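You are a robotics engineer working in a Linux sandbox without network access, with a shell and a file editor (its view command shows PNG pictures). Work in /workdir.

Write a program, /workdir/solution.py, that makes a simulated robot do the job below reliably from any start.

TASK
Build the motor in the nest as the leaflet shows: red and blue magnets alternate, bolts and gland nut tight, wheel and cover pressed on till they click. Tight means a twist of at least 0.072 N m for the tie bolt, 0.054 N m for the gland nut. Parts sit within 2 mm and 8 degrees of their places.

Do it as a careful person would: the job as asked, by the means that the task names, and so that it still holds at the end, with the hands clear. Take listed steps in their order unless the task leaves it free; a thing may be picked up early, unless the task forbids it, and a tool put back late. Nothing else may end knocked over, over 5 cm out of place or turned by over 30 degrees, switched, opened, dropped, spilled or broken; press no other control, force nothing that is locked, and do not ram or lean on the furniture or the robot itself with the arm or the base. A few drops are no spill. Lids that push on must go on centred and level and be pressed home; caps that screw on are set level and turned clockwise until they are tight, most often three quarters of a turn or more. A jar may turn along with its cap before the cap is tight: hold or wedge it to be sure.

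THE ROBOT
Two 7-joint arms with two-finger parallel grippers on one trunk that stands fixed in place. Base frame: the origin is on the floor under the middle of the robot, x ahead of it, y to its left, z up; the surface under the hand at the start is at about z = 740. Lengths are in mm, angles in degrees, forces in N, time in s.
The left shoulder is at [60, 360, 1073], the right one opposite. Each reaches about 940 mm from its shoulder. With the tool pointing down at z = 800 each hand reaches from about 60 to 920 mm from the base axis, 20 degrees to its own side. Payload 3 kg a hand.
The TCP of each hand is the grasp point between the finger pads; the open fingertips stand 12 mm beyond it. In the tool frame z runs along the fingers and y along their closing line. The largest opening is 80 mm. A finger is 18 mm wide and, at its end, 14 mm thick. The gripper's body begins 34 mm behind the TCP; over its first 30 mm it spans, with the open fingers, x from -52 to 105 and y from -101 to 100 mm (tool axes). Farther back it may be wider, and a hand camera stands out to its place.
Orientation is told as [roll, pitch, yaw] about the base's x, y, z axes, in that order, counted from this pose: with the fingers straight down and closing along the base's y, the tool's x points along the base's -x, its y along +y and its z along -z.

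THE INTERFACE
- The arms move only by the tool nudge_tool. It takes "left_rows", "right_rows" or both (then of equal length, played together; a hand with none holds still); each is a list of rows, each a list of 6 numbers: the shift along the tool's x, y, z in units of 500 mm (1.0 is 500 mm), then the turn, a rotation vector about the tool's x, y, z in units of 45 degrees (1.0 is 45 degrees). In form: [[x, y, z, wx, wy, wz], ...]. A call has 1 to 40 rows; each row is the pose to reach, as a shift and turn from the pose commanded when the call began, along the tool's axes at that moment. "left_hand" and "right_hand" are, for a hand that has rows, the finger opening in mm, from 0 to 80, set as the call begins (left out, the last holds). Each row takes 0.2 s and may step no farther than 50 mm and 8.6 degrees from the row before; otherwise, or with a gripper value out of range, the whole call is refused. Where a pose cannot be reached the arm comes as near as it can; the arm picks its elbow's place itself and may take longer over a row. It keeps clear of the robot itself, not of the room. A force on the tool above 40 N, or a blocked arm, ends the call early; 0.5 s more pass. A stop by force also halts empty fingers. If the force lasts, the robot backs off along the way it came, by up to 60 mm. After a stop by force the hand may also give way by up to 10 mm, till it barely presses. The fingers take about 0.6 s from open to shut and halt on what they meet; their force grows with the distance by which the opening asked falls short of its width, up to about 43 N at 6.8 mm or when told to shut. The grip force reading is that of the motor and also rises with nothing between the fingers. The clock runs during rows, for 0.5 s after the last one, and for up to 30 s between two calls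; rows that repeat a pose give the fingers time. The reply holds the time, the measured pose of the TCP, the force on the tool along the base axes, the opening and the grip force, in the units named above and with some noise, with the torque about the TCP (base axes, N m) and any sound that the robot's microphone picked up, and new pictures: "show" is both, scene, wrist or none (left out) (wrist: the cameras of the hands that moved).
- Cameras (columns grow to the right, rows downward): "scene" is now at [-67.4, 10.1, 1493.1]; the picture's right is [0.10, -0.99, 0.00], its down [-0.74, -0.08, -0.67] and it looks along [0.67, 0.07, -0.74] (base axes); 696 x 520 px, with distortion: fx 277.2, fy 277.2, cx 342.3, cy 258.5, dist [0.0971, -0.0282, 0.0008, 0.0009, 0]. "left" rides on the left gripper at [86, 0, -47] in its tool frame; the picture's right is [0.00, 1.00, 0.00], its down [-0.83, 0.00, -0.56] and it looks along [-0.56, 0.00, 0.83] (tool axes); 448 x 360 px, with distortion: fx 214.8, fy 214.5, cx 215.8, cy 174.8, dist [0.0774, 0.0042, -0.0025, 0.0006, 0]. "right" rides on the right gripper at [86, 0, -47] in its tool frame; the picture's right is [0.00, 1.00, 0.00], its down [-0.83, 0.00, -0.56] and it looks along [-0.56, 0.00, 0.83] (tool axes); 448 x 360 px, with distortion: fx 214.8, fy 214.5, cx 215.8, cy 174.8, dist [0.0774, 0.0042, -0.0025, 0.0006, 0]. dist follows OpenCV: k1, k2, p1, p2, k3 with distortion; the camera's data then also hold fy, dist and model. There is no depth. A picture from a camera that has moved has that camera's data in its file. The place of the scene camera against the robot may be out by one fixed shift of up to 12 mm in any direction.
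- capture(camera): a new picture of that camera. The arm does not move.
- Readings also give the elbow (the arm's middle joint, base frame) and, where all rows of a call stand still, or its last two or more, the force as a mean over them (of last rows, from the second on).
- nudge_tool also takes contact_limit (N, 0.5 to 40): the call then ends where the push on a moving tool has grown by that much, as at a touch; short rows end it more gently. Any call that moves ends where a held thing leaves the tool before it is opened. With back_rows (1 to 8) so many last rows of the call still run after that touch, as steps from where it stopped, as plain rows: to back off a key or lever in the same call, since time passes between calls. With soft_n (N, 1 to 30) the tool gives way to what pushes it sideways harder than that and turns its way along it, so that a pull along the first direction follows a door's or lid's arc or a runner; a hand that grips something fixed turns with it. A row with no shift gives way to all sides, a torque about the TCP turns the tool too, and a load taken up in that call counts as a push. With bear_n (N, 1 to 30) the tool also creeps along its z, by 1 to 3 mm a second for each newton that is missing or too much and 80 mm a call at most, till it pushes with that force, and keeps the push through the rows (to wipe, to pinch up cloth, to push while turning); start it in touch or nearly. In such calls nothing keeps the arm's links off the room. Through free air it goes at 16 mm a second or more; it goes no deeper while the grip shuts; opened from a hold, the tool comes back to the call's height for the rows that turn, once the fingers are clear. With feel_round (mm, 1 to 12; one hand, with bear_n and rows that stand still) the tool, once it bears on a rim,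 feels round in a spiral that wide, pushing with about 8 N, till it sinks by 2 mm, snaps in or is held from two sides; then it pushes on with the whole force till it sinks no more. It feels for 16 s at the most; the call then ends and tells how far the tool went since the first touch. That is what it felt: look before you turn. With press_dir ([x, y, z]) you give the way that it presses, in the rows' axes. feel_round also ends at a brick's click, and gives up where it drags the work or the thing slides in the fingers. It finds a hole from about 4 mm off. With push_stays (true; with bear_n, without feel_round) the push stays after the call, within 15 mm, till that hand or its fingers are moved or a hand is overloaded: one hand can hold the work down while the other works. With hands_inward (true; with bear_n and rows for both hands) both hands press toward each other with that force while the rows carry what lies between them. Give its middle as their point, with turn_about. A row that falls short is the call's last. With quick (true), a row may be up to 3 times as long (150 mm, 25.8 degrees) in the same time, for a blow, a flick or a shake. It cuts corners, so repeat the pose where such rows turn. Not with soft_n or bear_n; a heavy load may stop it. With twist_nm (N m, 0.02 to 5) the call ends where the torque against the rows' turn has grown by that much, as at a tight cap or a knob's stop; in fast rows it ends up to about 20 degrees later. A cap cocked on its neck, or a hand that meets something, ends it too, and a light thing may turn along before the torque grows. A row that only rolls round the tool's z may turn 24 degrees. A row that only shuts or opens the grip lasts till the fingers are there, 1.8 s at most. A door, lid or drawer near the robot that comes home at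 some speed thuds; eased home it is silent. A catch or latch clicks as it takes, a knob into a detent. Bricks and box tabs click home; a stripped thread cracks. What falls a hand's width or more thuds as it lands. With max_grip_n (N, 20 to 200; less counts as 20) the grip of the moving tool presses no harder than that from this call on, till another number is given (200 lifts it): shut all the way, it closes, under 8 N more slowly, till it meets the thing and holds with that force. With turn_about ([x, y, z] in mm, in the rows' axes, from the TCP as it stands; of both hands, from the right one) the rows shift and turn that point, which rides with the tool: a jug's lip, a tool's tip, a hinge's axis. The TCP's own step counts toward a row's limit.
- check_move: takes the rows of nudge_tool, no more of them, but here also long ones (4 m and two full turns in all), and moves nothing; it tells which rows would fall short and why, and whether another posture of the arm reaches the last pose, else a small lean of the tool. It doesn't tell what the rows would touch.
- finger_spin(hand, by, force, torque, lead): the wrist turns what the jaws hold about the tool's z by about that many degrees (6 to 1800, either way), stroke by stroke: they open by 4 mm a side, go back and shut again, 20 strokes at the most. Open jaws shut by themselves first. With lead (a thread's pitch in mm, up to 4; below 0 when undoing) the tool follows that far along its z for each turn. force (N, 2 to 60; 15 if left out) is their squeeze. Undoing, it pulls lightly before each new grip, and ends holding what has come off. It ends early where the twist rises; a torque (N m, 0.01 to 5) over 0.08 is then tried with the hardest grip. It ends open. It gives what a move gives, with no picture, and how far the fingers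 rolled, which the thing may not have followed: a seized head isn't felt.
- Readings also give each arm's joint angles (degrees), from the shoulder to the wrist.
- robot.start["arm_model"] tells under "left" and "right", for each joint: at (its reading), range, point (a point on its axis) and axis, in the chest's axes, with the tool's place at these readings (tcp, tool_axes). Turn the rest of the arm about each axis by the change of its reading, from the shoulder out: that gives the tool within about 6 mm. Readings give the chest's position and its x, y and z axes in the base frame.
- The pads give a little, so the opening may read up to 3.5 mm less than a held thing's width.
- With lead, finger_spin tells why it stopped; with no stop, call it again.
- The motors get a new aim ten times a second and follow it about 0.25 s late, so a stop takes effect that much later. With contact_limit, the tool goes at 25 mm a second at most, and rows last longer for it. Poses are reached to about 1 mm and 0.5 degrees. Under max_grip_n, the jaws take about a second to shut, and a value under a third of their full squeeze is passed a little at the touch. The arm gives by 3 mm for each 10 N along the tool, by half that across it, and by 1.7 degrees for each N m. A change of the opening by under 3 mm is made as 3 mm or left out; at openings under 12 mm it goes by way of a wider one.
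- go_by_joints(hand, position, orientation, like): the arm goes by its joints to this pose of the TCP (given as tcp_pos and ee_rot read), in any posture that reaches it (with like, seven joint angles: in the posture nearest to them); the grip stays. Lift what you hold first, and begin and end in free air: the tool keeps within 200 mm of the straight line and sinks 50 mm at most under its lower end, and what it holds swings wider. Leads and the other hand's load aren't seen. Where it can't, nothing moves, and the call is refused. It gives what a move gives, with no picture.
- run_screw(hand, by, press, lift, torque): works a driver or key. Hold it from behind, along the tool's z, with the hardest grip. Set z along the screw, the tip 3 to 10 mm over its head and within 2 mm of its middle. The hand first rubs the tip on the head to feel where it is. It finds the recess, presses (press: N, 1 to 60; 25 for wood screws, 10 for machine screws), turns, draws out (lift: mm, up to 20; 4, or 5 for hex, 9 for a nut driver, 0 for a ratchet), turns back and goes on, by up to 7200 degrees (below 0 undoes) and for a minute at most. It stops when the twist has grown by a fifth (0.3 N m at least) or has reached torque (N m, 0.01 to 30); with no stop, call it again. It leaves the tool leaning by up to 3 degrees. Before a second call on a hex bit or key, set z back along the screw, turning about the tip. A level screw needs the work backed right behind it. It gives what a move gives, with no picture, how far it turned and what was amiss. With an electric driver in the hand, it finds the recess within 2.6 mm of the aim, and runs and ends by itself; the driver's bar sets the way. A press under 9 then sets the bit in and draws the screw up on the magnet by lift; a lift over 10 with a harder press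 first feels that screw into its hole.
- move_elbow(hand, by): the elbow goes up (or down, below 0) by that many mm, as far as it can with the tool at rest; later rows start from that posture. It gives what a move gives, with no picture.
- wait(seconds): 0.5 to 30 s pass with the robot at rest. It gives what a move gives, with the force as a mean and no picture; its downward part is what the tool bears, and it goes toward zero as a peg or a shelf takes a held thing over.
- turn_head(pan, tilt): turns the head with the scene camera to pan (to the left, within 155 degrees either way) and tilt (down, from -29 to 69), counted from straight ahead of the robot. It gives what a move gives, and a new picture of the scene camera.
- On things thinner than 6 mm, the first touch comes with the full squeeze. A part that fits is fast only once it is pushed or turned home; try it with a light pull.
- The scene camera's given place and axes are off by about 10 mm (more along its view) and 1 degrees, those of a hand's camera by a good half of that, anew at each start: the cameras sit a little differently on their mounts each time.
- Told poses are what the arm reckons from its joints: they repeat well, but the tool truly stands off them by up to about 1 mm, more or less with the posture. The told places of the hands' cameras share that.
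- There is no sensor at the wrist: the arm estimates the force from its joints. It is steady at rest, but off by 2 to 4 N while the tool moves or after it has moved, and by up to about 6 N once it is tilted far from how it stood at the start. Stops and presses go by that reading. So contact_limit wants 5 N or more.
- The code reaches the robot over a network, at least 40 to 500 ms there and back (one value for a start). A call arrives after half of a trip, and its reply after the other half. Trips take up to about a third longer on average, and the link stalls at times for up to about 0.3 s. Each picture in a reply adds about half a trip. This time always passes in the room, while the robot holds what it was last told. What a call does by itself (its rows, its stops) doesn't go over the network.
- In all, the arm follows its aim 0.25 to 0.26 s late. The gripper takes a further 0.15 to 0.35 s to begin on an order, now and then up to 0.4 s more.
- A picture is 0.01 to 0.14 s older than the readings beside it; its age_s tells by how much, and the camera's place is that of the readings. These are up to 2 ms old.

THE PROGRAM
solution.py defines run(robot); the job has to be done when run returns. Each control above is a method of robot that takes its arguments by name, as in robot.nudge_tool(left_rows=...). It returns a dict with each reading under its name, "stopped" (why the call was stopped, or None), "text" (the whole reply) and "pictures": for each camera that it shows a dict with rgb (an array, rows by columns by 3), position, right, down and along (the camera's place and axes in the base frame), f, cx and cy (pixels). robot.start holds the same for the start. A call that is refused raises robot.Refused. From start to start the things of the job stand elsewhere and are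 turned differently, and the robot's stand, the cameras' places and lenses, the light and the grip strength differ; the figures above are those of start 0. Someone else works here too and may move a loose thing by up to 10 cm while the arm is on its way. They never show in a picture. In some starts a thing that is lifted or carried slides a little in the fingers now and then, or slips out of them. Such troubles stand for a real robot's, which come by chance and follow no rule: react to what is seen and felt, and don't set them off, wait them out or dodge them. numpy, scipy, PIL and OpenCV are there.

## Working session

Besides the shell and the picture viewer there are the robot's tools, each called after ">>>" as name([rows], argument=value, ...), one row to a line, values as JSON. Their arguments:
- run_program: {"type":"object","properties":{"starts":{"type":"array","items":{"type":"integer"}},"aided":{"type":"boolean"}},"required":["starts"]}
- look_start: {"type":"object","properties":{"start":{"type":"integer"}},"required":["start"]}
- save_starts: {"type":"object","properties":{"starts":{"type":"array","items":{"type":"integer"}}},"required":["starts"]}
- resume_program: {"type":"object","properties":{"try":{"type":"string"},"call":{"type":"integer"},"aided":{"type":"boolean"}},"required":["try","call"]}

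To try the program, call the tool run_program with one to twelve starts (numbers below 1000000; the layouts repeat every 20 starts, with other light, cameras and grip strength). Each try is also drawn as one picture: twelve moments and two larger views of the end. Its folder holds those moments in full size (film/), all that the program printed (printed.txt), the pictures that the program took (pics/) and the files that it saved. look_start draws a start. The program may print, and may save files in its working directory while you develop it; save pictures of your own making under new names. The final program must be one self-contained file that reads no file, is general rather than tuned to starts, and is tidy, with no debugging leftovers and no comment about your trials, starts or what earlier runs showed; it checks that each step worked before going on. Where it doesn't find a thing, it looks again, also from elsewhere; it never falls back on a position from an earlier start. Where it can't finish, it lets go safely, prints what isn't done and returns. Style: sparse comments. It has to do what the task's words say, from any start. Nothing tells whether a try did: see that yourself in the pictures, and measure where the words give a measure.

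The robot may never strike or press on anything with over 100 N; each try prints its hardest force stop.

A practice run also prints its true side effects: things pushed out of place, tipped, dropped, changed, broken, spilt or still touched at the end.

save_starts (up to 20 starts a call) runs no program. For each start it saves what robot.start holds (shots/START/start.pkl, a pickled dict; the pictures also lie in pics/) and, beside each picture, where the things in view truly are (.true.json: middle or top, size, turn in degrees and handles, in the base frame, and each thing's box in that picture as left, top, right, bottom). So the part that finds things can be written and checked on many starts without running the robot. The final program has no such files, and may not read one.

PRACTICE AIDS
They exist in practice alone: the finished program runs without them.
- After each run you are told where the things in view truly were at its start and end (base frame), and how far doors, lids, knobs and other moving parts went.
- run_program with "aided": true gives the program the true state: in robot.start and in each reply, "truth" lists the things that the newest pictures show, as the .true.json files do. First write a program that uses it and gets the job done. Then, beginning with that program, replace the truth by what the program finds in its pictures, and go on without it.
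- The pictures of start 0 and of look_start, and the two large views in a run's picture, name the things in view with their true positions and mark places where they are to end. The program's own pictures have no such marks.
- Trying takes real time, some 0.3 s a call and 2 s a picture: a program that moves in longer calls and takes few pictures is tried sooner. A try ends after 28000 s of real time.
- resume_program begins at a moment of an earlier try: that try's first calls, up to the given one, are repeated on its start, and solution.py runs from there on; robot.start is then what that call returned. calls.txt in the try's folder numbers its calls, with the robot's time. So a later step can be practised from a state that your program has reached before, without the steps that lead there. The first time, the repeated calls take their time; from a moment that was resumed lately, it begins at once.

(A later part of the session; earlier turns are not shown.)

```bash
cd /workdir; ls runs | tail -20; wc -l dev/v*.py
```

```text
036_start322
036_start323
036_start326
036_start327
036_start328
036_start329
036_start331
036_start334
036_start336
036_start337
036_start338
036_start339
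037_start342
037_start343
037_start346
037_start347
037_start348
037_start349
037_start351
037_start356
   457 dev/v1_geom.py
   129 dev/v2_parts.py
   274 dev/v3_arm.py
   152 dev/v4_bench.py
   364 dev/v5_sight.py
   201 dev/v6_plans.py
   168 dev/v7_hands.py
   294 dev/v8_job.py
  2039 total
```

```bash
cd /workdir; cat dev/v8_job.py
```

```text
# ---------------------------------------------------------------- the job

def spiral(k, step):
    return step * np.sqrt(k) * np.array([np.cos(2.4 * k), np.sin(2.4 * k)])


class Job(Hands):
    def holding(self, part):
        return next((arm for arm in self.arms if arm.part is part), None)

    def holder(self, part):
        """The arm that holds the part from above, once it is fetched."""
        driver, arm = self.parts["driver"], self.holding(part)
        if arm and not (arm.hold.placing and lean(arm.grasp) < 45):
            self.set_aside(arm)
        if part is not driver and not self.holding(part):
            self.rake(part)
            self.put_back(driver)
        return self.holding(part) or self.fetch(part)

    def rake(self, part):
        """Where the part lies in a tight spot, pushes it out over the mat with the driver's bit."""
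        driver, known = self.parts["driver"], {}
        if part.lost or apply(part.pose, part.shape.points)[:, 2].min() > TABLE + 3 or self.trouble(part, part.pose) < 30:
            return
        if not self.holding(driver) and not any(self.stroke(part, p.arm, p.grasp, known) for p in self.picks(driver)[:1]):
            return
        arm, span = self.holder(driver), 7
        for _ in range(24):
            view = self.look(arm, self.viewpoint(arm, self.face(part), heading(arm.tool), 270, 7, part))
            self.check_grasp(arm, view)
            view.blockers.append((DRIVER, arm.load))
            part.lost = not self.confirm(part, [view], span, 0.4)
            stroke = None if part.lost else self.stroke(part, arm, arm.grasp, known)
            if stroke is None:
                return
            (T, way), span = stroke, 16
            self.travel(arm, shifted(T, z=part.shape.height + 6), rest=2)
            arm.move(T, contact_limit=8, rest=2)
            if arm.tool[2, 3] - T[2, 3] < 3:
                arm.move(shifted(T, *way * (STROKE + 3.5)), contact_limit=9, rest=1)
                part.pose = shifted(part.pose, *way * max(0, (arm.tool - T)[:3, 3] @ way - 5))
                arm.move(shifted(arm.target, *-2.5 * way))

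    def lower(self, arm, T, entry):
        """Goes down to T, the part meeting the motor that far over it; returns how far above T the hand was stopped."""
        for _ in range(3):
            before = arm.force[2]
            stopped = arm.move(T, contact_limit=7, rest=2)
            height = arm.tool[2, 3] - T[2, 3]
            if not stopped or height < 1 or arm.force[2] - before > 3 or entry - 5 < height < entry + 1:
                break
        return height

    def sink(self, arm, T):
        """Takes the part down to T as far as the fingers allow. Where it catches on a rim, it is pushed a little harder,
        then felt in; if that fails too, it is lifted clear and the answer is false."""
        part, drop = arm.part, self.drop(arm.part, [T], arm.hold)[0]
        limit = max(drop + 1.2, part.loose)
        arm.move(shifted(T, z=part.entry + 2), step=12, rest=2)
        height = drop + self.lower(arm, shifted(T, z=drop), part.entry - drop)
        for options in ({}, {"feel_round": 2.5}):
            if height > limit:
                arm.bear(8 if options else 11, 3, **options)
                caught, height = height, arm.tool[2, 3] - T[2, 3]
                if limit < height < caught - 3:
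                    height = drop + self.lower(arm, shifted(arm.target, z=drop - height), -9)
        if -3 < height <= limit and apart(arm.tool, T) < 4.5:
            return True
        arm.move(shifted(arm.target, z=max(4, part.entry + 6 - height)), step=6)
        return False

    def insert(self, arm):
        """Brings the held part down into its place, as far as the fingers allow; returns that place."""
        part, misses = arm.part, 0
        for attempt in range(6):
            (cost, *_), (goal, *_) = self.placements(arm, part, arm.grasp, arm.hold, arm.tool)
            if not np.isfinite(cost):
                break
            before = arm.grasp
            view = self.look(arm, shifted(goal, z=part.entry + (38 if part.shape is MAGNET else 9)) @ arm.grasp)
            if not self.check_grasp(arm, view, attempt > 0) and part.shape is not DRIVER:
                break
            if np.abs(untwist(inv(before) @ arm.grasp)).max() > 3:
                continue
            if part.shape is MAGNET and misses:
                rotor, turn = self.parts["rotor"], inv(self.goal(part)) @ goal
                self.follow(rotor, [view], [(MAGNET, arm.load)])
                goal = self.goal(part) @ turn
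            if part.shape is BOLT:
                hole = settle([view], BOLT_HOLE, goal, (0.8, 0.8, 0.03, 0.03, 0.03, 0.03), [(BOLT, arm.load)], windows=(2.5, 2, 1.5))
                goal = hole.pose if hole.score > 0.5 else goal
            if self.sink(arm, shifted(goal, *spiral(misses, 1.0)) @ arm.grasp):
                return goal
            misses += 1
        if not (part.slender and self.hand_over(arm)):
            self.set_aside(arm)
        raise Trouble(f"the {part.name} did not go in")

    def press(self, arm, part, force):
        """Presses the part down with the fingertips."""
        poses = np.array([pose(*part.pose[:3, 3], yaw) @ DOWN for yaw in heading(arm.tool) + np.arange(0, 360, 30)])
        poses[:, 2, 3] += self.rise(spread(poses, fingers(part.press).skin(3)), 0, 0)
        T = poses[np.argmin(arm.strain(poses) + 0.02 * np.abs(arm.swing(poses) - arm.swing(arm.tool)))]
        arm.move(shifted(arm.target, z=max(0, T[2, 3] + 10 - arm.target[2, 3])), step=8, rest=2)
        arm.move(shifted(T, z=10), gap=part.press, rest=4)
        if arm.gap > part.press + 4:
            arm.grip(arm.gap + 10)
            raise Trouble(f"the fingers did not shut over the {part.name}")
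        arm.move(shifted(T, z=-1), step=2, contact_limit=6, rest=2)
        arm.bear(force, 6)
        height = arm.tool[2, 3] - T[2, 3]
        arm.move(shifted(arm.target, z=8), step=4)
        return height

    def inspect(self, arm, part):
        """Looks at the part from two sides and tells whether it sits in its place."""
        goal, point = part.pose, self.face(part) + UP * 6
        first = self.viewpoint(arm, point, heading(arm.tool), 110, 30, *self.parts.values())
        views = [self.look(arm, first, 80),
                 self.look(arm, self.viewpoint(arm, point, self.sideways(arm, first), 110, 30, *self.parts.values()))]
        if part.onto:
            self.follow(self.parts[part.onto], views, self.around(point, self.parts[part.onto]))
        if part.shape is MAGNET:
            part.pose, part.lost = self.goal(part), not self.in_slot(part, views)
            return not part.lost
        others = self.around(point, part)
        seated = settle(views, part.shape, goal, (0.7, 0.7, 0.7, 1, 1, 3), others)
        tilts = [goal] + [about(part.middle, 9 * np.r_[way, 0]) @ goal for way in Disc(1).p[::3]]
        T = scan(views, part.shape, [shifted(T, z=z) for T in tilts for z in (4, 12)], lattice(3, 1.5, range(-3, 5)), others)[0][1]
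        askew = settle(views, part.shape, T, (1.5, 1.5, 2, 5, 5, 3), others)
        self.verdict = seated, askew
        off = untwist(inv(goal) @ askew.pose)
        sunk = apply(inv(goal) @ askew.pose, part.shape.points)[:, 2].min() < -0.8
        tilted = np.linalg.norm(off[3:5]) > 6 and not (part.slender or sunk)
        if askew.score > max(0.5, seated.score + 0.08) and askew.count > max(30, 0.8 * seated.count) and (off[2] > 2.5 or tilted):
            part.pose = askew.pose
            return False
        part.lost = seated.score < 0.42
        if part.period:
            part.pose = shifted(seated.pose, z=goal[2, 3] - seated.pose[2, 3])
        if part.plug and not part.lost:
            self.orient(part, views)
        return not part.lost and abs(wrap(yaw_of(inv(goal) @ part.pose))) < 6.5

    def choose_slot(self, magnet):
        """Gives the magnet the next free slot of its colour: blue on the nest's x axis, red on its y axis."""
        views = self.look_round(self.face(magnet), 115, 1, magnet)
        magnet.lost = not self.confirm(magnet, views, 7)
        points = apply(magnet.pose, [(x, 0, z) for x in (-3, 0, 3) for z in range(3, 29, 2)])
        red = self.redness(views, points[unhidden(points, views[0].camera[:3, 3], self.around(points[0], magnet))])
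        if magnet.lost or abs(red) < 0.25:
            raise Trouble(f"the {magnet.name} does not show its colour")
        taken = [p.seat[:2, 3] for p in self.parts.values() if p.fitted and p.shape is MAGNET]
        free = [s for s in range(int(red > 0), 4, 2) if not any(np.allclose(SLOTS[s], place) for place in taken)]
        if not free:
            raise Trouble(f"there is no slot left for the {magnet.name}")
        magnet.seat, magnet.colour = pose(*SLOTS[free[0]], 59, 90 * (free[0] + 1)), np.sign(red)

    def in_place(self, part, high=2.0):
        """Whether the part has already come to its place, or no more than so high over it."""
        if part.lost:
            self.find(part)
        if part.pose is None or part.seat is None:
            return False
        offs = [inv(self.goal(part)) @ P for P in self.guises(part)]
        return any(apart(off, np.eye(4)) < 2.5 and off[2, 3] < high and tilt_of(off) < 6
                   and (not part.period or abs(wrap(yaw_of(off), part.period)) < 6.5) for off in offs)

    def bring(self, part):
        """Gets the part to its place, unless it is there, and returns the arm that is at work there."""
        if not self.in_place(part):
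            if part.shape is MAGNET and part.pose is not None:
                self.choose_slot(part)
            arm = self.holder(part)
            clicks, goal = arm.clicks, self.insert(arm)
            if part.shape in (WHEEL, COVER) and arm.clicks == clicks:
                arm.bear(28, 8)
            part.fast = arm.clicks > clicks
            self.let_go(arm, goal)
            return arm
        arm = min(self.arms, key=lambda a: np.linalg.norm(a.shoulder - part.middle))
        self.send_home(self.other(arm))
        self.travel(arm, pose(*self.face(part) + UP * 70, arm.bearing(part.pose)) @ DOWN)
        part.pose = self.goal(part)
        return arm

    def fit(self, part):
        arm = self.bring(part)
        proud = self.press(arm, part, 10) if part.press is not None else 0
        if not self.inspect(arm, part) or proud > 2.5:
            part.pose = shifted(self.goal(part), z=proud) if proud > 2.5 else part.pose
            raise Trouble(f"the {part.name} does not sit in its place")

    def click_on(self, part):
        arm = self.bring(part)
        clicks = arm.clicks
        proud = 0 if part.fast else self.press(arm, part, 35)
        part.fast |= arm.clicks > clicks
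        if not self.inspect(arm, part) or not part.fast:
            part.pose = shifted(self.goal(part), z=max(2.5, proud)) if not (part.fast or part.lost) else part.pose
            raise Trouble(f"the {part.name} has not clicked home")

    def screw_on(self, nut):
        there = self.in_place(nut, nut.loose)
        arm = self.holder(nut)
        nut.pose, arm.part = self.goal(nut) if there else self.insert(arm), None
        for _ in range(4):
            nut.fast = "torque" in (arm.call("finger_spin", by=1200, force=15, torque=0.08, lead=1.25)["stopped"] or "")
            if nut.fast:
                break
        if not self.inspect(arm, nut) or not nut.fast:
            raise Trouble("the gland nut is not tight")

    def square_up(self, rotor):
        """Turns the rotor back where fitting the magnets has turned it."""
        for _ in range(2):
            if abs(wrap(yaw_of(inv(self.goal(rotor)) @ rotor.pose), 90)) > 3:
                arm = self.fetch(rotor)
                turn = wrap(yaw_of(inv(self.goal(rotor)) @ arm.load), 90)
                arm.move(about(arm.load[:3, 3], -turn * UP) @ arm.target, rest=2)
                self.let_go(arm)
                self.inspect(arm, rotor)

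    def tighten(self, bolt):
        arm, head = self.holder(self.parts["driver"]), apply(bolt.pose, (0, 0, 70))
        for attempt in range(5):
            tip = head + np.r_[spiral(attempt, 2.0), 6]
            self.check_grasp(arm, self.look(arm, shifted(self.driving(arm, arm.grasp, tip), z=12)), attempt > 0)
            arm.move(self.driving(arm, arm.grasp, tip), step=8, rest=2)
            clicks = arm.clicks
            arm.call("run_screw", by=3600, press=10, lift=4)
            if arm.clicks > clicks:
                bolt.pose = shifted(bolt.pose, z=-3)
                return
        raise Trouble(f"the {bolt.name} is not tight")

    def put_back(self, tool):
        if tool.lost:
            self.find(tool)
        if not self.holding(tool) and np.linalg.norm((tool.pose - self.goal(tool))[:3, 3]) < 8:
            return
        arm = self.holder(tool)
        self.let_go(arm, self.insert(arm))
        views = [self.look(arm, self.viewpoint(arm, self.face(tool), heading(arm.tool), 90, 40, tool), 80)]
        if not self.confirm(tool, views, 4):
            tool.lost = True
            raise Trouble(f"the {tool.name} is not back in its stand")

    def put_away(self, driver):
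        """Rakes out the parts that are still to come while the driver is in the hand, and puts it back."""
        for part in self.parts.values():
            if self.holding(driver) and part.home is None and not part.fitted:
                self.rake(part)
        self.put_back(driver)

    def steps(self):
        """The leaflet's steps: what to do, with which part, and the words for it."""
        parts = list(self.parts.values())
        fits, bolts, (driver, board, wheel, cover, nut) = [(self.fit, p, "fitted") for p in parts[:-5]], parts[-9:-5], parts[-5:]
        return [*fits[:7], (self.square_up, self.parts["rotor"], "set square"), *fits[7:],
                *((self.tighten, bolt, "tightened") for bolt in bolts), (self.put_away, driver, "put back"),
                (self.fit, board, "fitted"), (self.click_on, wheel, "pressed on"), (self.click_on, cover, "pressed on"),
                (self.screw_on, nut, "screwed on")]

    def persist(self, step, *arguments, tries=8):
        for _ in range(tries):
            try:
                step(*arguments)
                return True
            except (Trouble, self.robot.Refused) as trouble:
                print(trouble)
        return False

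    def withdraw(self):
        for arm in self.arms:
            if arm.part is self.parts["driver"]:
                self.persist(self.put_back, arm.part, tries=1)
            if arm.part:
                self.set_aside(arm)
            self.send_home(arm)


def run(robot):
    job = Job(robot)
    steps = job.steps()
    if job.persist(job.survey, tries=2):
        while steps and job.persist(*steps[0][:2]):
            steps.pop(0)[1].fitted = True
    if job.nest is not None:
        job.persist(job.withdraw, tries=3)
    print("not done: " + ", ".join(f"{part.name} {done}" for _, part, done in steps) if steps else "the motor is built")
```

```bash
cd /workdir; cat dev/v7_hands.py; cat dev/v6_plans.py
```

```text
# ---------------------------------------------------------------- taking things

class Hands(Planner):
    def study(self, arm, part, T):
        """Looks at the part from beside the pose T; false if it has turned out to lie otherwise than was thought."""
        before = part.pose
        self.send_home(self.other(arm))
        view = self.look(arm, self.viewpoint(arm, self.face(part), self.sideways(arm, T), 115, 22, part), 80)
        if not self.confirm(part, [view], 7):
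            part.lost = True
            raise Trouble(f"the {part.name} is not where it was")
        if part.home is not None and part.plug:
            self.orient(part, [view])
        moved = untwist(inv(before) @ part.pose)
        return view if np.linalg.norm(moved[:3]) < 3.5 and np.linalg.norm(moved[3:]) < 8 else None

    def pick(self, part, plan):
        """Looks from the side and from just above, then grips the part; false if the plan has to be made anew."""
        arm, part.pose = plan.arm, plan.pose
        side_view = self.study(arm, part, plan.pose @ plan.grasp)
        if side_view is None:
            return False
        T = part.pose @ plan.grasp
        clear = self.rise(spread([T], fingers(round(plan.opening)).skin(5)), 10, 9)[0]
        view = self.look(arm, arm.drawn_in(shifted(T, z=max(clear, 12)), 0), min(80, plan.opening + 16))
        if not (self.confirm(part, [view], 3, keep=True) and self.confirm(part, [side_view, view], 3)):
            part.lost = True
            raise Trouble(f"the {part.name} is not where it was")
        T = part.pose @ plan.grasp
        way = unit(UP - T[2, 1] * T[:3, 1])
        arm.move(shifted(T, *way * (arm.target[2, 3] - T[2, 3])), gap=plan.opening, rest=3)
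        self.close_on(part, part.pose, plan)
        return True

    def close_on(self, part, at, plan):
        arm, hold, T = plan.arm, plan.hold, at @ plan.grasp
        for _ in range(2):
            arm.move(T, contact_limit=10, rest=2)
            if np.linalg.norm((arm.tool - T)[:3, 3]) < 2.5 or np.linalg.norm(arm.force) > 8:
                break
        if np.linalg.norm((arm.tool - T)[:3, 3]) > 2.5:
            raise Trouble(f"the fingers were stopped short of the {part.name}")
        for deeper in (0, 1.8):
            if deeper:
                arm.move(arm.target @ pose(z=deeper), rest=2)
            off = untwist(inv(T) @ arm.tool)
            arm.grip(0, rest=4)
            gap = arm.gap
            if max(1.0, hold.width - 4) < gap < hold.width + 2.5:
                arm.part, arm.hold, part.pose = part, hold, None
                arm.grasp = arm.taken = plan.grasp @ twist(off * (1, 0, 1, 0, 1, 0))
                return
            arm.grip(hold.girth + 8)
            if not hold.width < gap < hold.girth + 1:
                break
        raise Trouble(f"the {part.name} was not gripped well")

    def let_go(self, arm, at=None):
        part, arm.part = arm.part, None
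        part.pose = arm.load if at is None else at
        for _ in range(3):
            if not arm.grip(arm.hold.girth + 7, rest=4):
                break

    def set_aside(self, arm):
        """Sets the held part down, as flat as the hand can lay it, on a free place that either hand can get at."""
        part, now = arm.part, arm.load
        leans = np.array([pose(pitch=p) @ DOWN for p in np.arange(-44, 44.1, 0.5)])
        lowest, middle = (spread(leans @ inv(arm.grasp), points)[..., 2].min(1) for points in (part.shape.points, [part.shape.middle]))
        tips, body = (spread(leans, points)[..., 2].min(1) for points in (fingers(round(arm.hold.girth + 7)).points, HAND_SKIN))
        spares = np.max([0 * lowest, lowest - tips + 0.5, lowest - body + 5], 0)
        flattest = np.argmin(middle - lowest + 2 * spares)
        level, spare = shifted(leans[flattest], z=-lowest[flattest]) @ inv(arm.grasp), spares[flattest]
        level = shifted(level, *-apply(level, part.shape.middle)[:2])
        spots = lattice(420, 20) + (530, self.nest[1, 3], TABLE)
        spots = spots[(spots[:, 0] > 380) & (spots[:, 0] < 720)]
        room = np.vstack([Shape(Slab(Disc(r), z, z)).skin(20) for r, z in ((min(85, part.shape.radius + 22), 1), (75, 44), (115, 55))])
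        spots = spots[self.rise(spots[:, None] + room, 14, 1) <= 0]
        way = np.linalg.norm(spots - now[:3, 3], axis=1) + np.linalg.norm(spots - self.nest[:3, 3], axis=1)
        places = np.array([pose(*spot, yaw) @ level for spot in spots[np.argsort(way)[:25]] for yaw in range(0, 360, 30)])
        T = pose(z=spare) @ places @ arm.grasp
        cost = (np.repeat(np.sort(way)[:25], 12) / 40 + arm.strain(T) + self.crowding(arm, T)
                + 0.02 * np.abs(arm.swing(T) - arm.swing(arm.tool)))
        cost[self.rise(spread(places, part.shape.skin(8)), 12, -1) > 0] = np.inf
        if not np.isfinite(cost.min()):
            raise Trouble(f"there is no room to set the {part.name} down")
        T = T[cost.argmin()]
        self.travel(arm, shifted(T, z=8), rest=1)
        arm.move(shifted(T, z=-1), contact_limit=7, rest=2)
        self.let_go(arm, places[cost.argmin()])
        unsteady = spare > 4 or abs(wrap(tilt_of(level), 90)) > 4 or part.slender and abs(level[2, 2]) > 0.5
        part.lost = unsteady or not part.oriented

    def hand_over(self, arm):
        """The other hand takes the part over in the air, in a hold from which it can go in; false if it cannot."""
        part, other = arm.part, self.other(arm)
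        for (grasp, plan), turn in itertools.product(self.meetings(arm, part, arm.grasp, arm.hold)[:60], (50, -50, 0)):
            A, B = plan.pose @ grasp, plan.pose @ plan.grasp
            askance, behind = (B @ pose(z=-110, yaw=yaw) for yaw in (turn * part.slender, 0))
            if (np.isfinite(other.strain(askance)) and self.rise(other.body([askance]), 20, 18, part)[0] <= 0
                    and all(a.posture(T) is not None for a, T in ((arm, A), (other, B), (other, behind), (other, askance)))
                    and hand_gap(A, arm.gap, self.route(other, askance, 80), 80).min() > 25):
                break
        else:
            return False
        arm.grasp = arm.taken = grasp
        self.travel(arm, A, rest=2)
        try:
            views = [self.look(other, askance, 80)]
            other.move(behind, gap=plan.opening)
            other.move(B @ pose(z=-35), step=20, rest=3, show=True)
            views.append(other.view())
            arm.grip(None, rest=1)
            seen = self.sight_held(arm, views)
            other.move(seen @ plan.grasp @ pose(z=-25), rest=2)
            self.close_on(part, seen, plan)
        except Trouble:
            self.back_away(other)
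            raise
        self.let_go(arm)
        part.pose = None
        self.back_away(arm)
        return True

    def back_away(self, arm):
        arm.move(arm.target @ pose(z=-40), step=10)
        arm.move(arm.drawn_in(arm.target @ pose(z=-100)))
        self.send_home(arm)

    def sight_held(self, arm, views):
        """The pose of the part in this hand, as the other hand's views show it."""
        shape, hand = arm.part.shape, hand_at(arm.tool, arm.gap)
        turns = [arm.tool @ pose(pitch=a) @ inv(arm.grasp) for a in range(-12, 13, 4)]
        T = scan(views, shape, turns, lattice(5, 1.0, range(-5, 6)), hand)[0][1]
        fits = [settle(views, shape, P, (1.5, 1.5, 1.5, 2, 2, 2), hand) for P in (arm.load, T)]
        fit = fits[fits[1].score > fits[0].score + 0.04]
        return fit.pose if fit.score > 0.25 else arm.load

    def fetch(self, part):
        """Gets the part into a hand that can put it in, and returns that arm."""
        for _ in range(6):
            if part.lost:
                self.find(part)
            if not part.oriented:
                part.oriented = self.orient(part, self.look_round(part.middle, 150, 4, part))
            picks = self.picks(part)
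            plan = self.direct_plan(part, picks)
            if plan is None or plan.cost > 14:
                picks = self.picks(part, True)
                plan = self.direct_plan(part, picks)
            if plan and part.oriented and plan.cost < max(22, picks[0].cost + 6):
                if self.pick(part, plan):
                    return plan.arm
                continue
            if not picks:
                break
            if part.slender or min(map(tilt_of, self.guises(part))) > 25:
                plan = next((p for p in picks[:300] if any(self.takeovers(part, p.grasp, p.hold))), picks[0])
                if self.pick(part, plan):
                    arm = self.other(plan.arm) if self.hand_over(plan.arm) else plan.arm
                    if part.oriented and arm is not plan.arm:
                        return arm
                    self.set_aside(arm)
            elif self.pick(part, picks[0]):
                self.set_aside(picks[0].arm)
        raise Trouble(f"no hand can get at the {part.name}")


# ---------------------------------------------------------------- choosing how to take things

STROKE = 20.0


@functools.lru_cache(None)
def grasps(part, fine):
    """All tool poses, in the part's frame, at which only the pads touch it; their holds, flaws, and fitness for placing."""
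    near, found = HAND_SKIN[np.linalg.norm(HAND_SKIN, axis=1) < 125], []
    upright_only = part.shape in (DRIVER, WHEEL, COVER, NUT)
    for hold, pitch in itertools.product(part.holds, range(-180, 180, 5 if fine else 10)):
        pads = fingers(round(hold.width + 2.5)).skin(4)
        corner = np.clip(6.5 * np.sin(np.radians(2 * pitch)), -5, 5) * (part.shape.height < 25 or hold.ends)
        offs = [(0, corner)]
        if fine:
            offs += [(k * hold.aside, corner) for k in (-1, -0.5, 0.5, 1)] if hold.aside else [(0, x) for x in (-5.5, -3, 3, 5.5)]
        for (aside, along), jaw in itertools.product(offs, hold.jaws or range(0, 360, 10 if fine else 15)):
            G = hold.frame @ pose(yaw=jaw) @ pose(aside, pitch=pitch) @ DOWN @ pose(along, 0, -hold.short - hold.out)
            if hold.jaws or not jaw:
                free = part.shape.distance(apply(G, pads)).min() > 0.2 and part.shape.distance(apply(G, near)).min() > 3
            if free:
                placing = hold.placing and (not pitch and not along if upright_only else abs(pitch) <= 15 and not aside)
                found.append((G, hold, 0.3 * abs(aside) + 0.8 * abs(along - corner), placing))
    return tuple(np.array(column) for column in zip(*found))


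def hand_gap(A, gap_a, poses, gap_b):
    """How much room there is between a hand at A and one at each of the poses; the fingers need less of it."""
    back = inv(A) @ np.asarray(poses)
    tips, body, mine = spread(back, fingers(round(gap_b)).skin(4)), spread(back, HAND_SKIN), fingers(round(gap_a))
    return np.min([mine.distance(tips).min(1) + 5, mine.distance(body).min(1)]
                  + [shape.distance(points).min(1) for shape in (PALM, CUFF) for points in (tips, body)], 0)


class Plan:
    def __init__(self, cost, arm, part_pose, grasp, hold, placing, opening):
        self.cost, self.arm, self.pose, self.grasp, self.hold = cost, arm, part_pose, grasp, hold
        self.placing, self.opening = placing, opening


class Planner(Sight):
    def guises(self, part):
        """The poses in which the part looks as it does now."""
        P = part.pose
        if not part.period and 6 < tilt_of(P) < 174:
            P = P @ pose(yaw=np.degrees(np.arctan2(P[2, 1], P[2, 0])))
        return [P, P @ part.flip] if part.flips else [P]

    def crowding(self, arm, poses, *without, care=1.0):
        """A cost for poses that bring the hand's body near to things."""
        cost, near = np.zeros(len(poses)), np.arange(len(poses))
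        for side, above, price in ((15, 12, 3.0), (8, 5, 4.0), (4 * care, 2.5 * care, np.inf)):
            parts = [i[self.rise(arm.body(poses[i]), side, above, *without) > 0] for i in np.split(near, range(600, len(near), 600))
                     if len(i)]
            near = np.concatenate(parts) if parts else near
            cost[near] += price
        return cost

    def picks(self, part, fine=False, care=1.0):
        """The ways to take the part from where it lies, best first. If a fine search finds none, it is made again with
        less room to spare."""
        G, holds, flaws, placing = grasps(part, fine)
        plans = []
        for P, hold in itertools.product(self.guises(part), part.holds):
            T = P @ G
            chosen = np.flatnonzero((holds == hold) & (lean(T) < 43) & (np.abs(T[:, 2, 1]) < 0.45))
            if not len(chosen):
                continue
            T = T[chosen]
            tips = [self.rise(spread(T, fingers(round(gap)).skin(5)), 0.6, 0.6, part)
                    for gap in (hold.width, hold.girth + 6, hold.girth + 13)]
            palm = self.rise(spread(T, PALM.skin(11)), 5 * care, 2.8 * care, part)
            back = np.max([0 * palm, palm, *tips[:2]], 0) / np.cos(np.radians(lean(T)))
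            T[:, :3, 3] -= back[:, None] * T[:, :3, 2]
            roomy = tips[2] < back + 0.1
            base = (0.9 * lean(T) + 2.0 * back + 3.0 * ~roomy + 40 * np.abs(T[:, 2, 1]) + flaws[chosen]
                    + 6.0 * (hold is not part.holds[0]) + 12.0 * hold.ends + 25 * (1 - care))
            base[hold.short + back > 11.6] = np.inf
            for arm in self.arms:
                cost = base + arm.strain(T)
                ok = np.flatnonzero(np.isfinite(cost))
                cost[ok] += self.crowding(arm, T[ok], part, care=care)
                plans += [Plan(cost[i], arm, P, inv(P) @ T[i], hold, placing[chosen[i]], hold.girth + (13 if roomy[i] else 6))
                          for i in ok if np.isfinite(cost[i])]
        return self.picks(part, True, 0.2) if fine and care == 1 and not plans else sorted(plans, key=lambda plan: plan.cost)

    def drop(self, part, poses, hold):
        """How far over its seat the part has to be let go to keep the fingertips off the motor."""
        return np.maximum(0, np.max([self.rise(spread(poses, fingers(round(gap)).skin(5)), 0.2, 0.7, part)
                                     for gap in (hold.width + 1, hold.girth + 6)], 0))

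    def placements(self, arm, part, grasp, hold, start):
        """The cost of each way to put the part in with this grasp, and its goal; best first."""
        goals = np.array([self.goal(part) @ pose(yaw=a) for a in range(0, 360, part.period or 15)])
        T = goals @ grasp
        cost = arm.strain(T) + 0.01 * np.abs(arm.swing(T) - arm.swing(start))
        cost[arm.stretch(pose(z=part.entry + 10) @ T) > STRETCH] = np.inf
        ok = np.flatnonzero(np.isfinite(cost))
        if len(ok):
            drop = self.drop(part, T[ok], hold)
            T[ok, 2, 3] += drop
            cost[ok] += np.where(drop > part.loose, np.inf, 0.7 * drop) + self.crowding(arm, T[ok], part)
        return np.sort(cost), goals[np.argsort(cost)]

    def direct_plan(self, part, picks):
        """The best of the picks from which the part can go straight into the motor."""
        best, least, cheapest = None, np.inf, np.inf
        for plan in [p for p in picks if p.placing][:150]:
            if plan.cost + cheapest > least + 3:
                break
            cost = self.placements(plan.arm, part, plan.grasp, plan.hold, plan.pose @ plan.grasp)[0][0]
            cheapest = min(cheapest, cost)
            if plan.cost + cost < least:
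                best, least = plan, plan.cost + cost
        return best

    def takeovers(self, part, grasp, hold):
        """The straight placing grasps that a hand with this grasp leaves room for: (this grasp, theirs, its hold, room)."""
        G, holds, _, placing = grasps(part, False)
        straight = np.flatnonzero(placing & (G[:, 2, 2] < -0.999))
        for mine, i in itertools.product([grasp, part.flip @ grasp][:1 + part.flips], straight):
            room = hand_gap(mine, hold.girth + 7, [G[i] @ pose(z=-d) for d in (0, 15, 40)], holds[i].girth + 13).min()
            if room > 6.5:
                yield mine, G[i], holds[i], room

    def meetings(self, arm, part, grasp, hold):
        """Pairs of this hand's grasp and a plan for the other to take the part over in the air; best first."""
        other, plans = self.other(arm), []
        spots = [(x, y, TABLE + z) for x in (400, 460, 520) for y in (-70, 0, 70) for z in (75, 150, 230, 320)]
        turns = [pose(yaw=way) @ pose(roll=-arm.sign * tilt) @ pose(yaw=spin) @ DOWN
                 for way in (-25, 0, 25) for tilt in range(15, 91, 15) for spin in range(0, 360, 15)]
        A = np.array([shifted(R, *spot) for spot in spots for R in turns])
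        A = A[np.isfinite(arm.strain(A))]
        for mine, theirs, their_hold, room in self.takeovers(part, grasp, hold):
            B = A @ inv(mine) @ theirs
            cost = (arm.strain(A) + other.strain(B) + other.strain(B @ pose(z=-110)) + (lean(A) ** 2 + 1.5 * lean(B) ** 2) / 1500
                    + 0.5 * max(0, 14 - room) + (A[:, 2, 3] - TABLE) / 15
                    + self.placements(other, part, theirs, their_hold, other.home)[0][0])
            cost[(arm.sign * (arm.wrist(A) - other.wrist(B))[:, 1] < 250) | (lean(B) > 95)] = np.inf
            best = np.argsort(cost)[:60]
            best = best[np.isfinite(cost[best])]
            if len(best):
                load = spread(A[best] @ inv(mine), part.shape.skin(8))
                points = [load, arm.body(A[best]), *(other.body(B[best] @ pose(z=-d)) for d in (0, 55, 110))]
                ups = np.maximum(self.rise(np.concatenate(points, 1), 25, 22, part), TABLE + 45 - load[..., 2].min(1)).clip(0)
                plans += [(mine, Plan(cost[k] + up / 15, other, shifted(A[k] @ inv(mine), z=up), theirs, their_hold, True,
                                      their_hold.girth + 13)) for k, up in zip(best, ups)]
        return sorted(plans, key=lambda pair: pair[1].cost)

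    def driving(self, arm, grasp, tip):
        """The hand's pose that has the driver's tip at this point."""
        return min((arm.leaned(pose(*tip, yaw) @ grasp, tip, 14) for yaw in range(0, 360, 15)),
                   key=lambda T: arm.strain(T) + 0.2 * lean(T) + 0.03 * abs(arm.swing(T) - arm.swing(arm.tool)))

    def trouble(self, part, T, fine=False):
        """The cost of taking the part from the pose T, with the driver in its stand."""
        driver = self.parts["driver"]
        now, part.pose, driver.pose = (part.pose, driver.pose), T, self.goal(driver)
        picks = self.picks(part) or fine and self.picks(part, True)
        part.pose, driver.pose = now
        return picks[0].cost if picks else np.inf

    def stroke(self, part, arm, grasp, known):
        """The first of the strokes with which the driver's bit can push the part to where it is easier to take:
        the hand's pose and the way, or None. known keeps the costs of the places tried."""
        driver, skin, ways = self.parts["driver"], apply(part.pose, part.shape.skin(4)), Disc(1).p @ np.eye(2, 3)
        foot = np.r_[part.middle[:2], TABLE + 3]
        axis = part.pose[:3, 2] * (1, 1, 0)
        if part.shape.height > 60 and np.linalg.norm(axis) > 0.9:
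            ways = np.vstack([-unit(axis), ways[np.abs(ways @ axis) < 0.7]])
        rays = foot - ways[:, None] * np.arange(0, 70, 0.5)[:, None]
        tips = rays[np.arange(len(ways)), (hull(skin).outside(rays) > 6.5).argmax(1)]
        far = foot + 45 * unit((foot - arm.shoulder) * (1, 1, 0))
        poses = np.array([shifted(self.driving(arm, grasp, far), *-far)] * len(ways))
        poses[:, :3, 3] += tips
        here = tuple(np.round(foot[:2] / 16))
        known[here] = self.trouble(part, part.pose, True)
        best, least, places, seen = None, known[here] - 8, [(np.zeros(3), None, 0)], {here}
        for place, first, count in places:
            if count == 13 or least < 14 + 2 * count:
                break
            cells = [tuple(np.round((foot + place + STROKE * way)[:2] / 16)) for way in ways]
            new = np.array([i for i, cell in enumerate(cells) if cell not in seen], int)
            for along in (0, STROKE / 2, STROKE):
                if len(new):
                    T = np.array([shifted(poses[i], *place + along * ways[i]) for i in new])
                    tool = np.concatenate([arm.body(T), spread(T @ inv(grasp), DRIVER.skin(5))], 1)
                    free = np.isfinite(arm.strain(T)) & (self.rise(tool, 3, 1, part, driver) <= 0)
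                    moved = skin + (place + along * ways[new])[:, None] + 2 * UP
                    new = new[free & ((self.rise(moved, along / 5, 0, part, driver) <= 0) | (along == 0))]
            for i in new:
                if cells[i] not in seen:
                    seen.add(cells[i])
                    places.append((place + STROKE * ways[i], first or (poses[i], ways[i]), count + 1))
                    if cells[i] not in known:
                        known[cells[i]] = self.trouble(part, shifted(part.pose, *places[-1][0]))
                    if known[cells[i]] + 2 * count < least:
                        best, least = places[-1][1], known[cells[i]] + 2 * count
        return best
```

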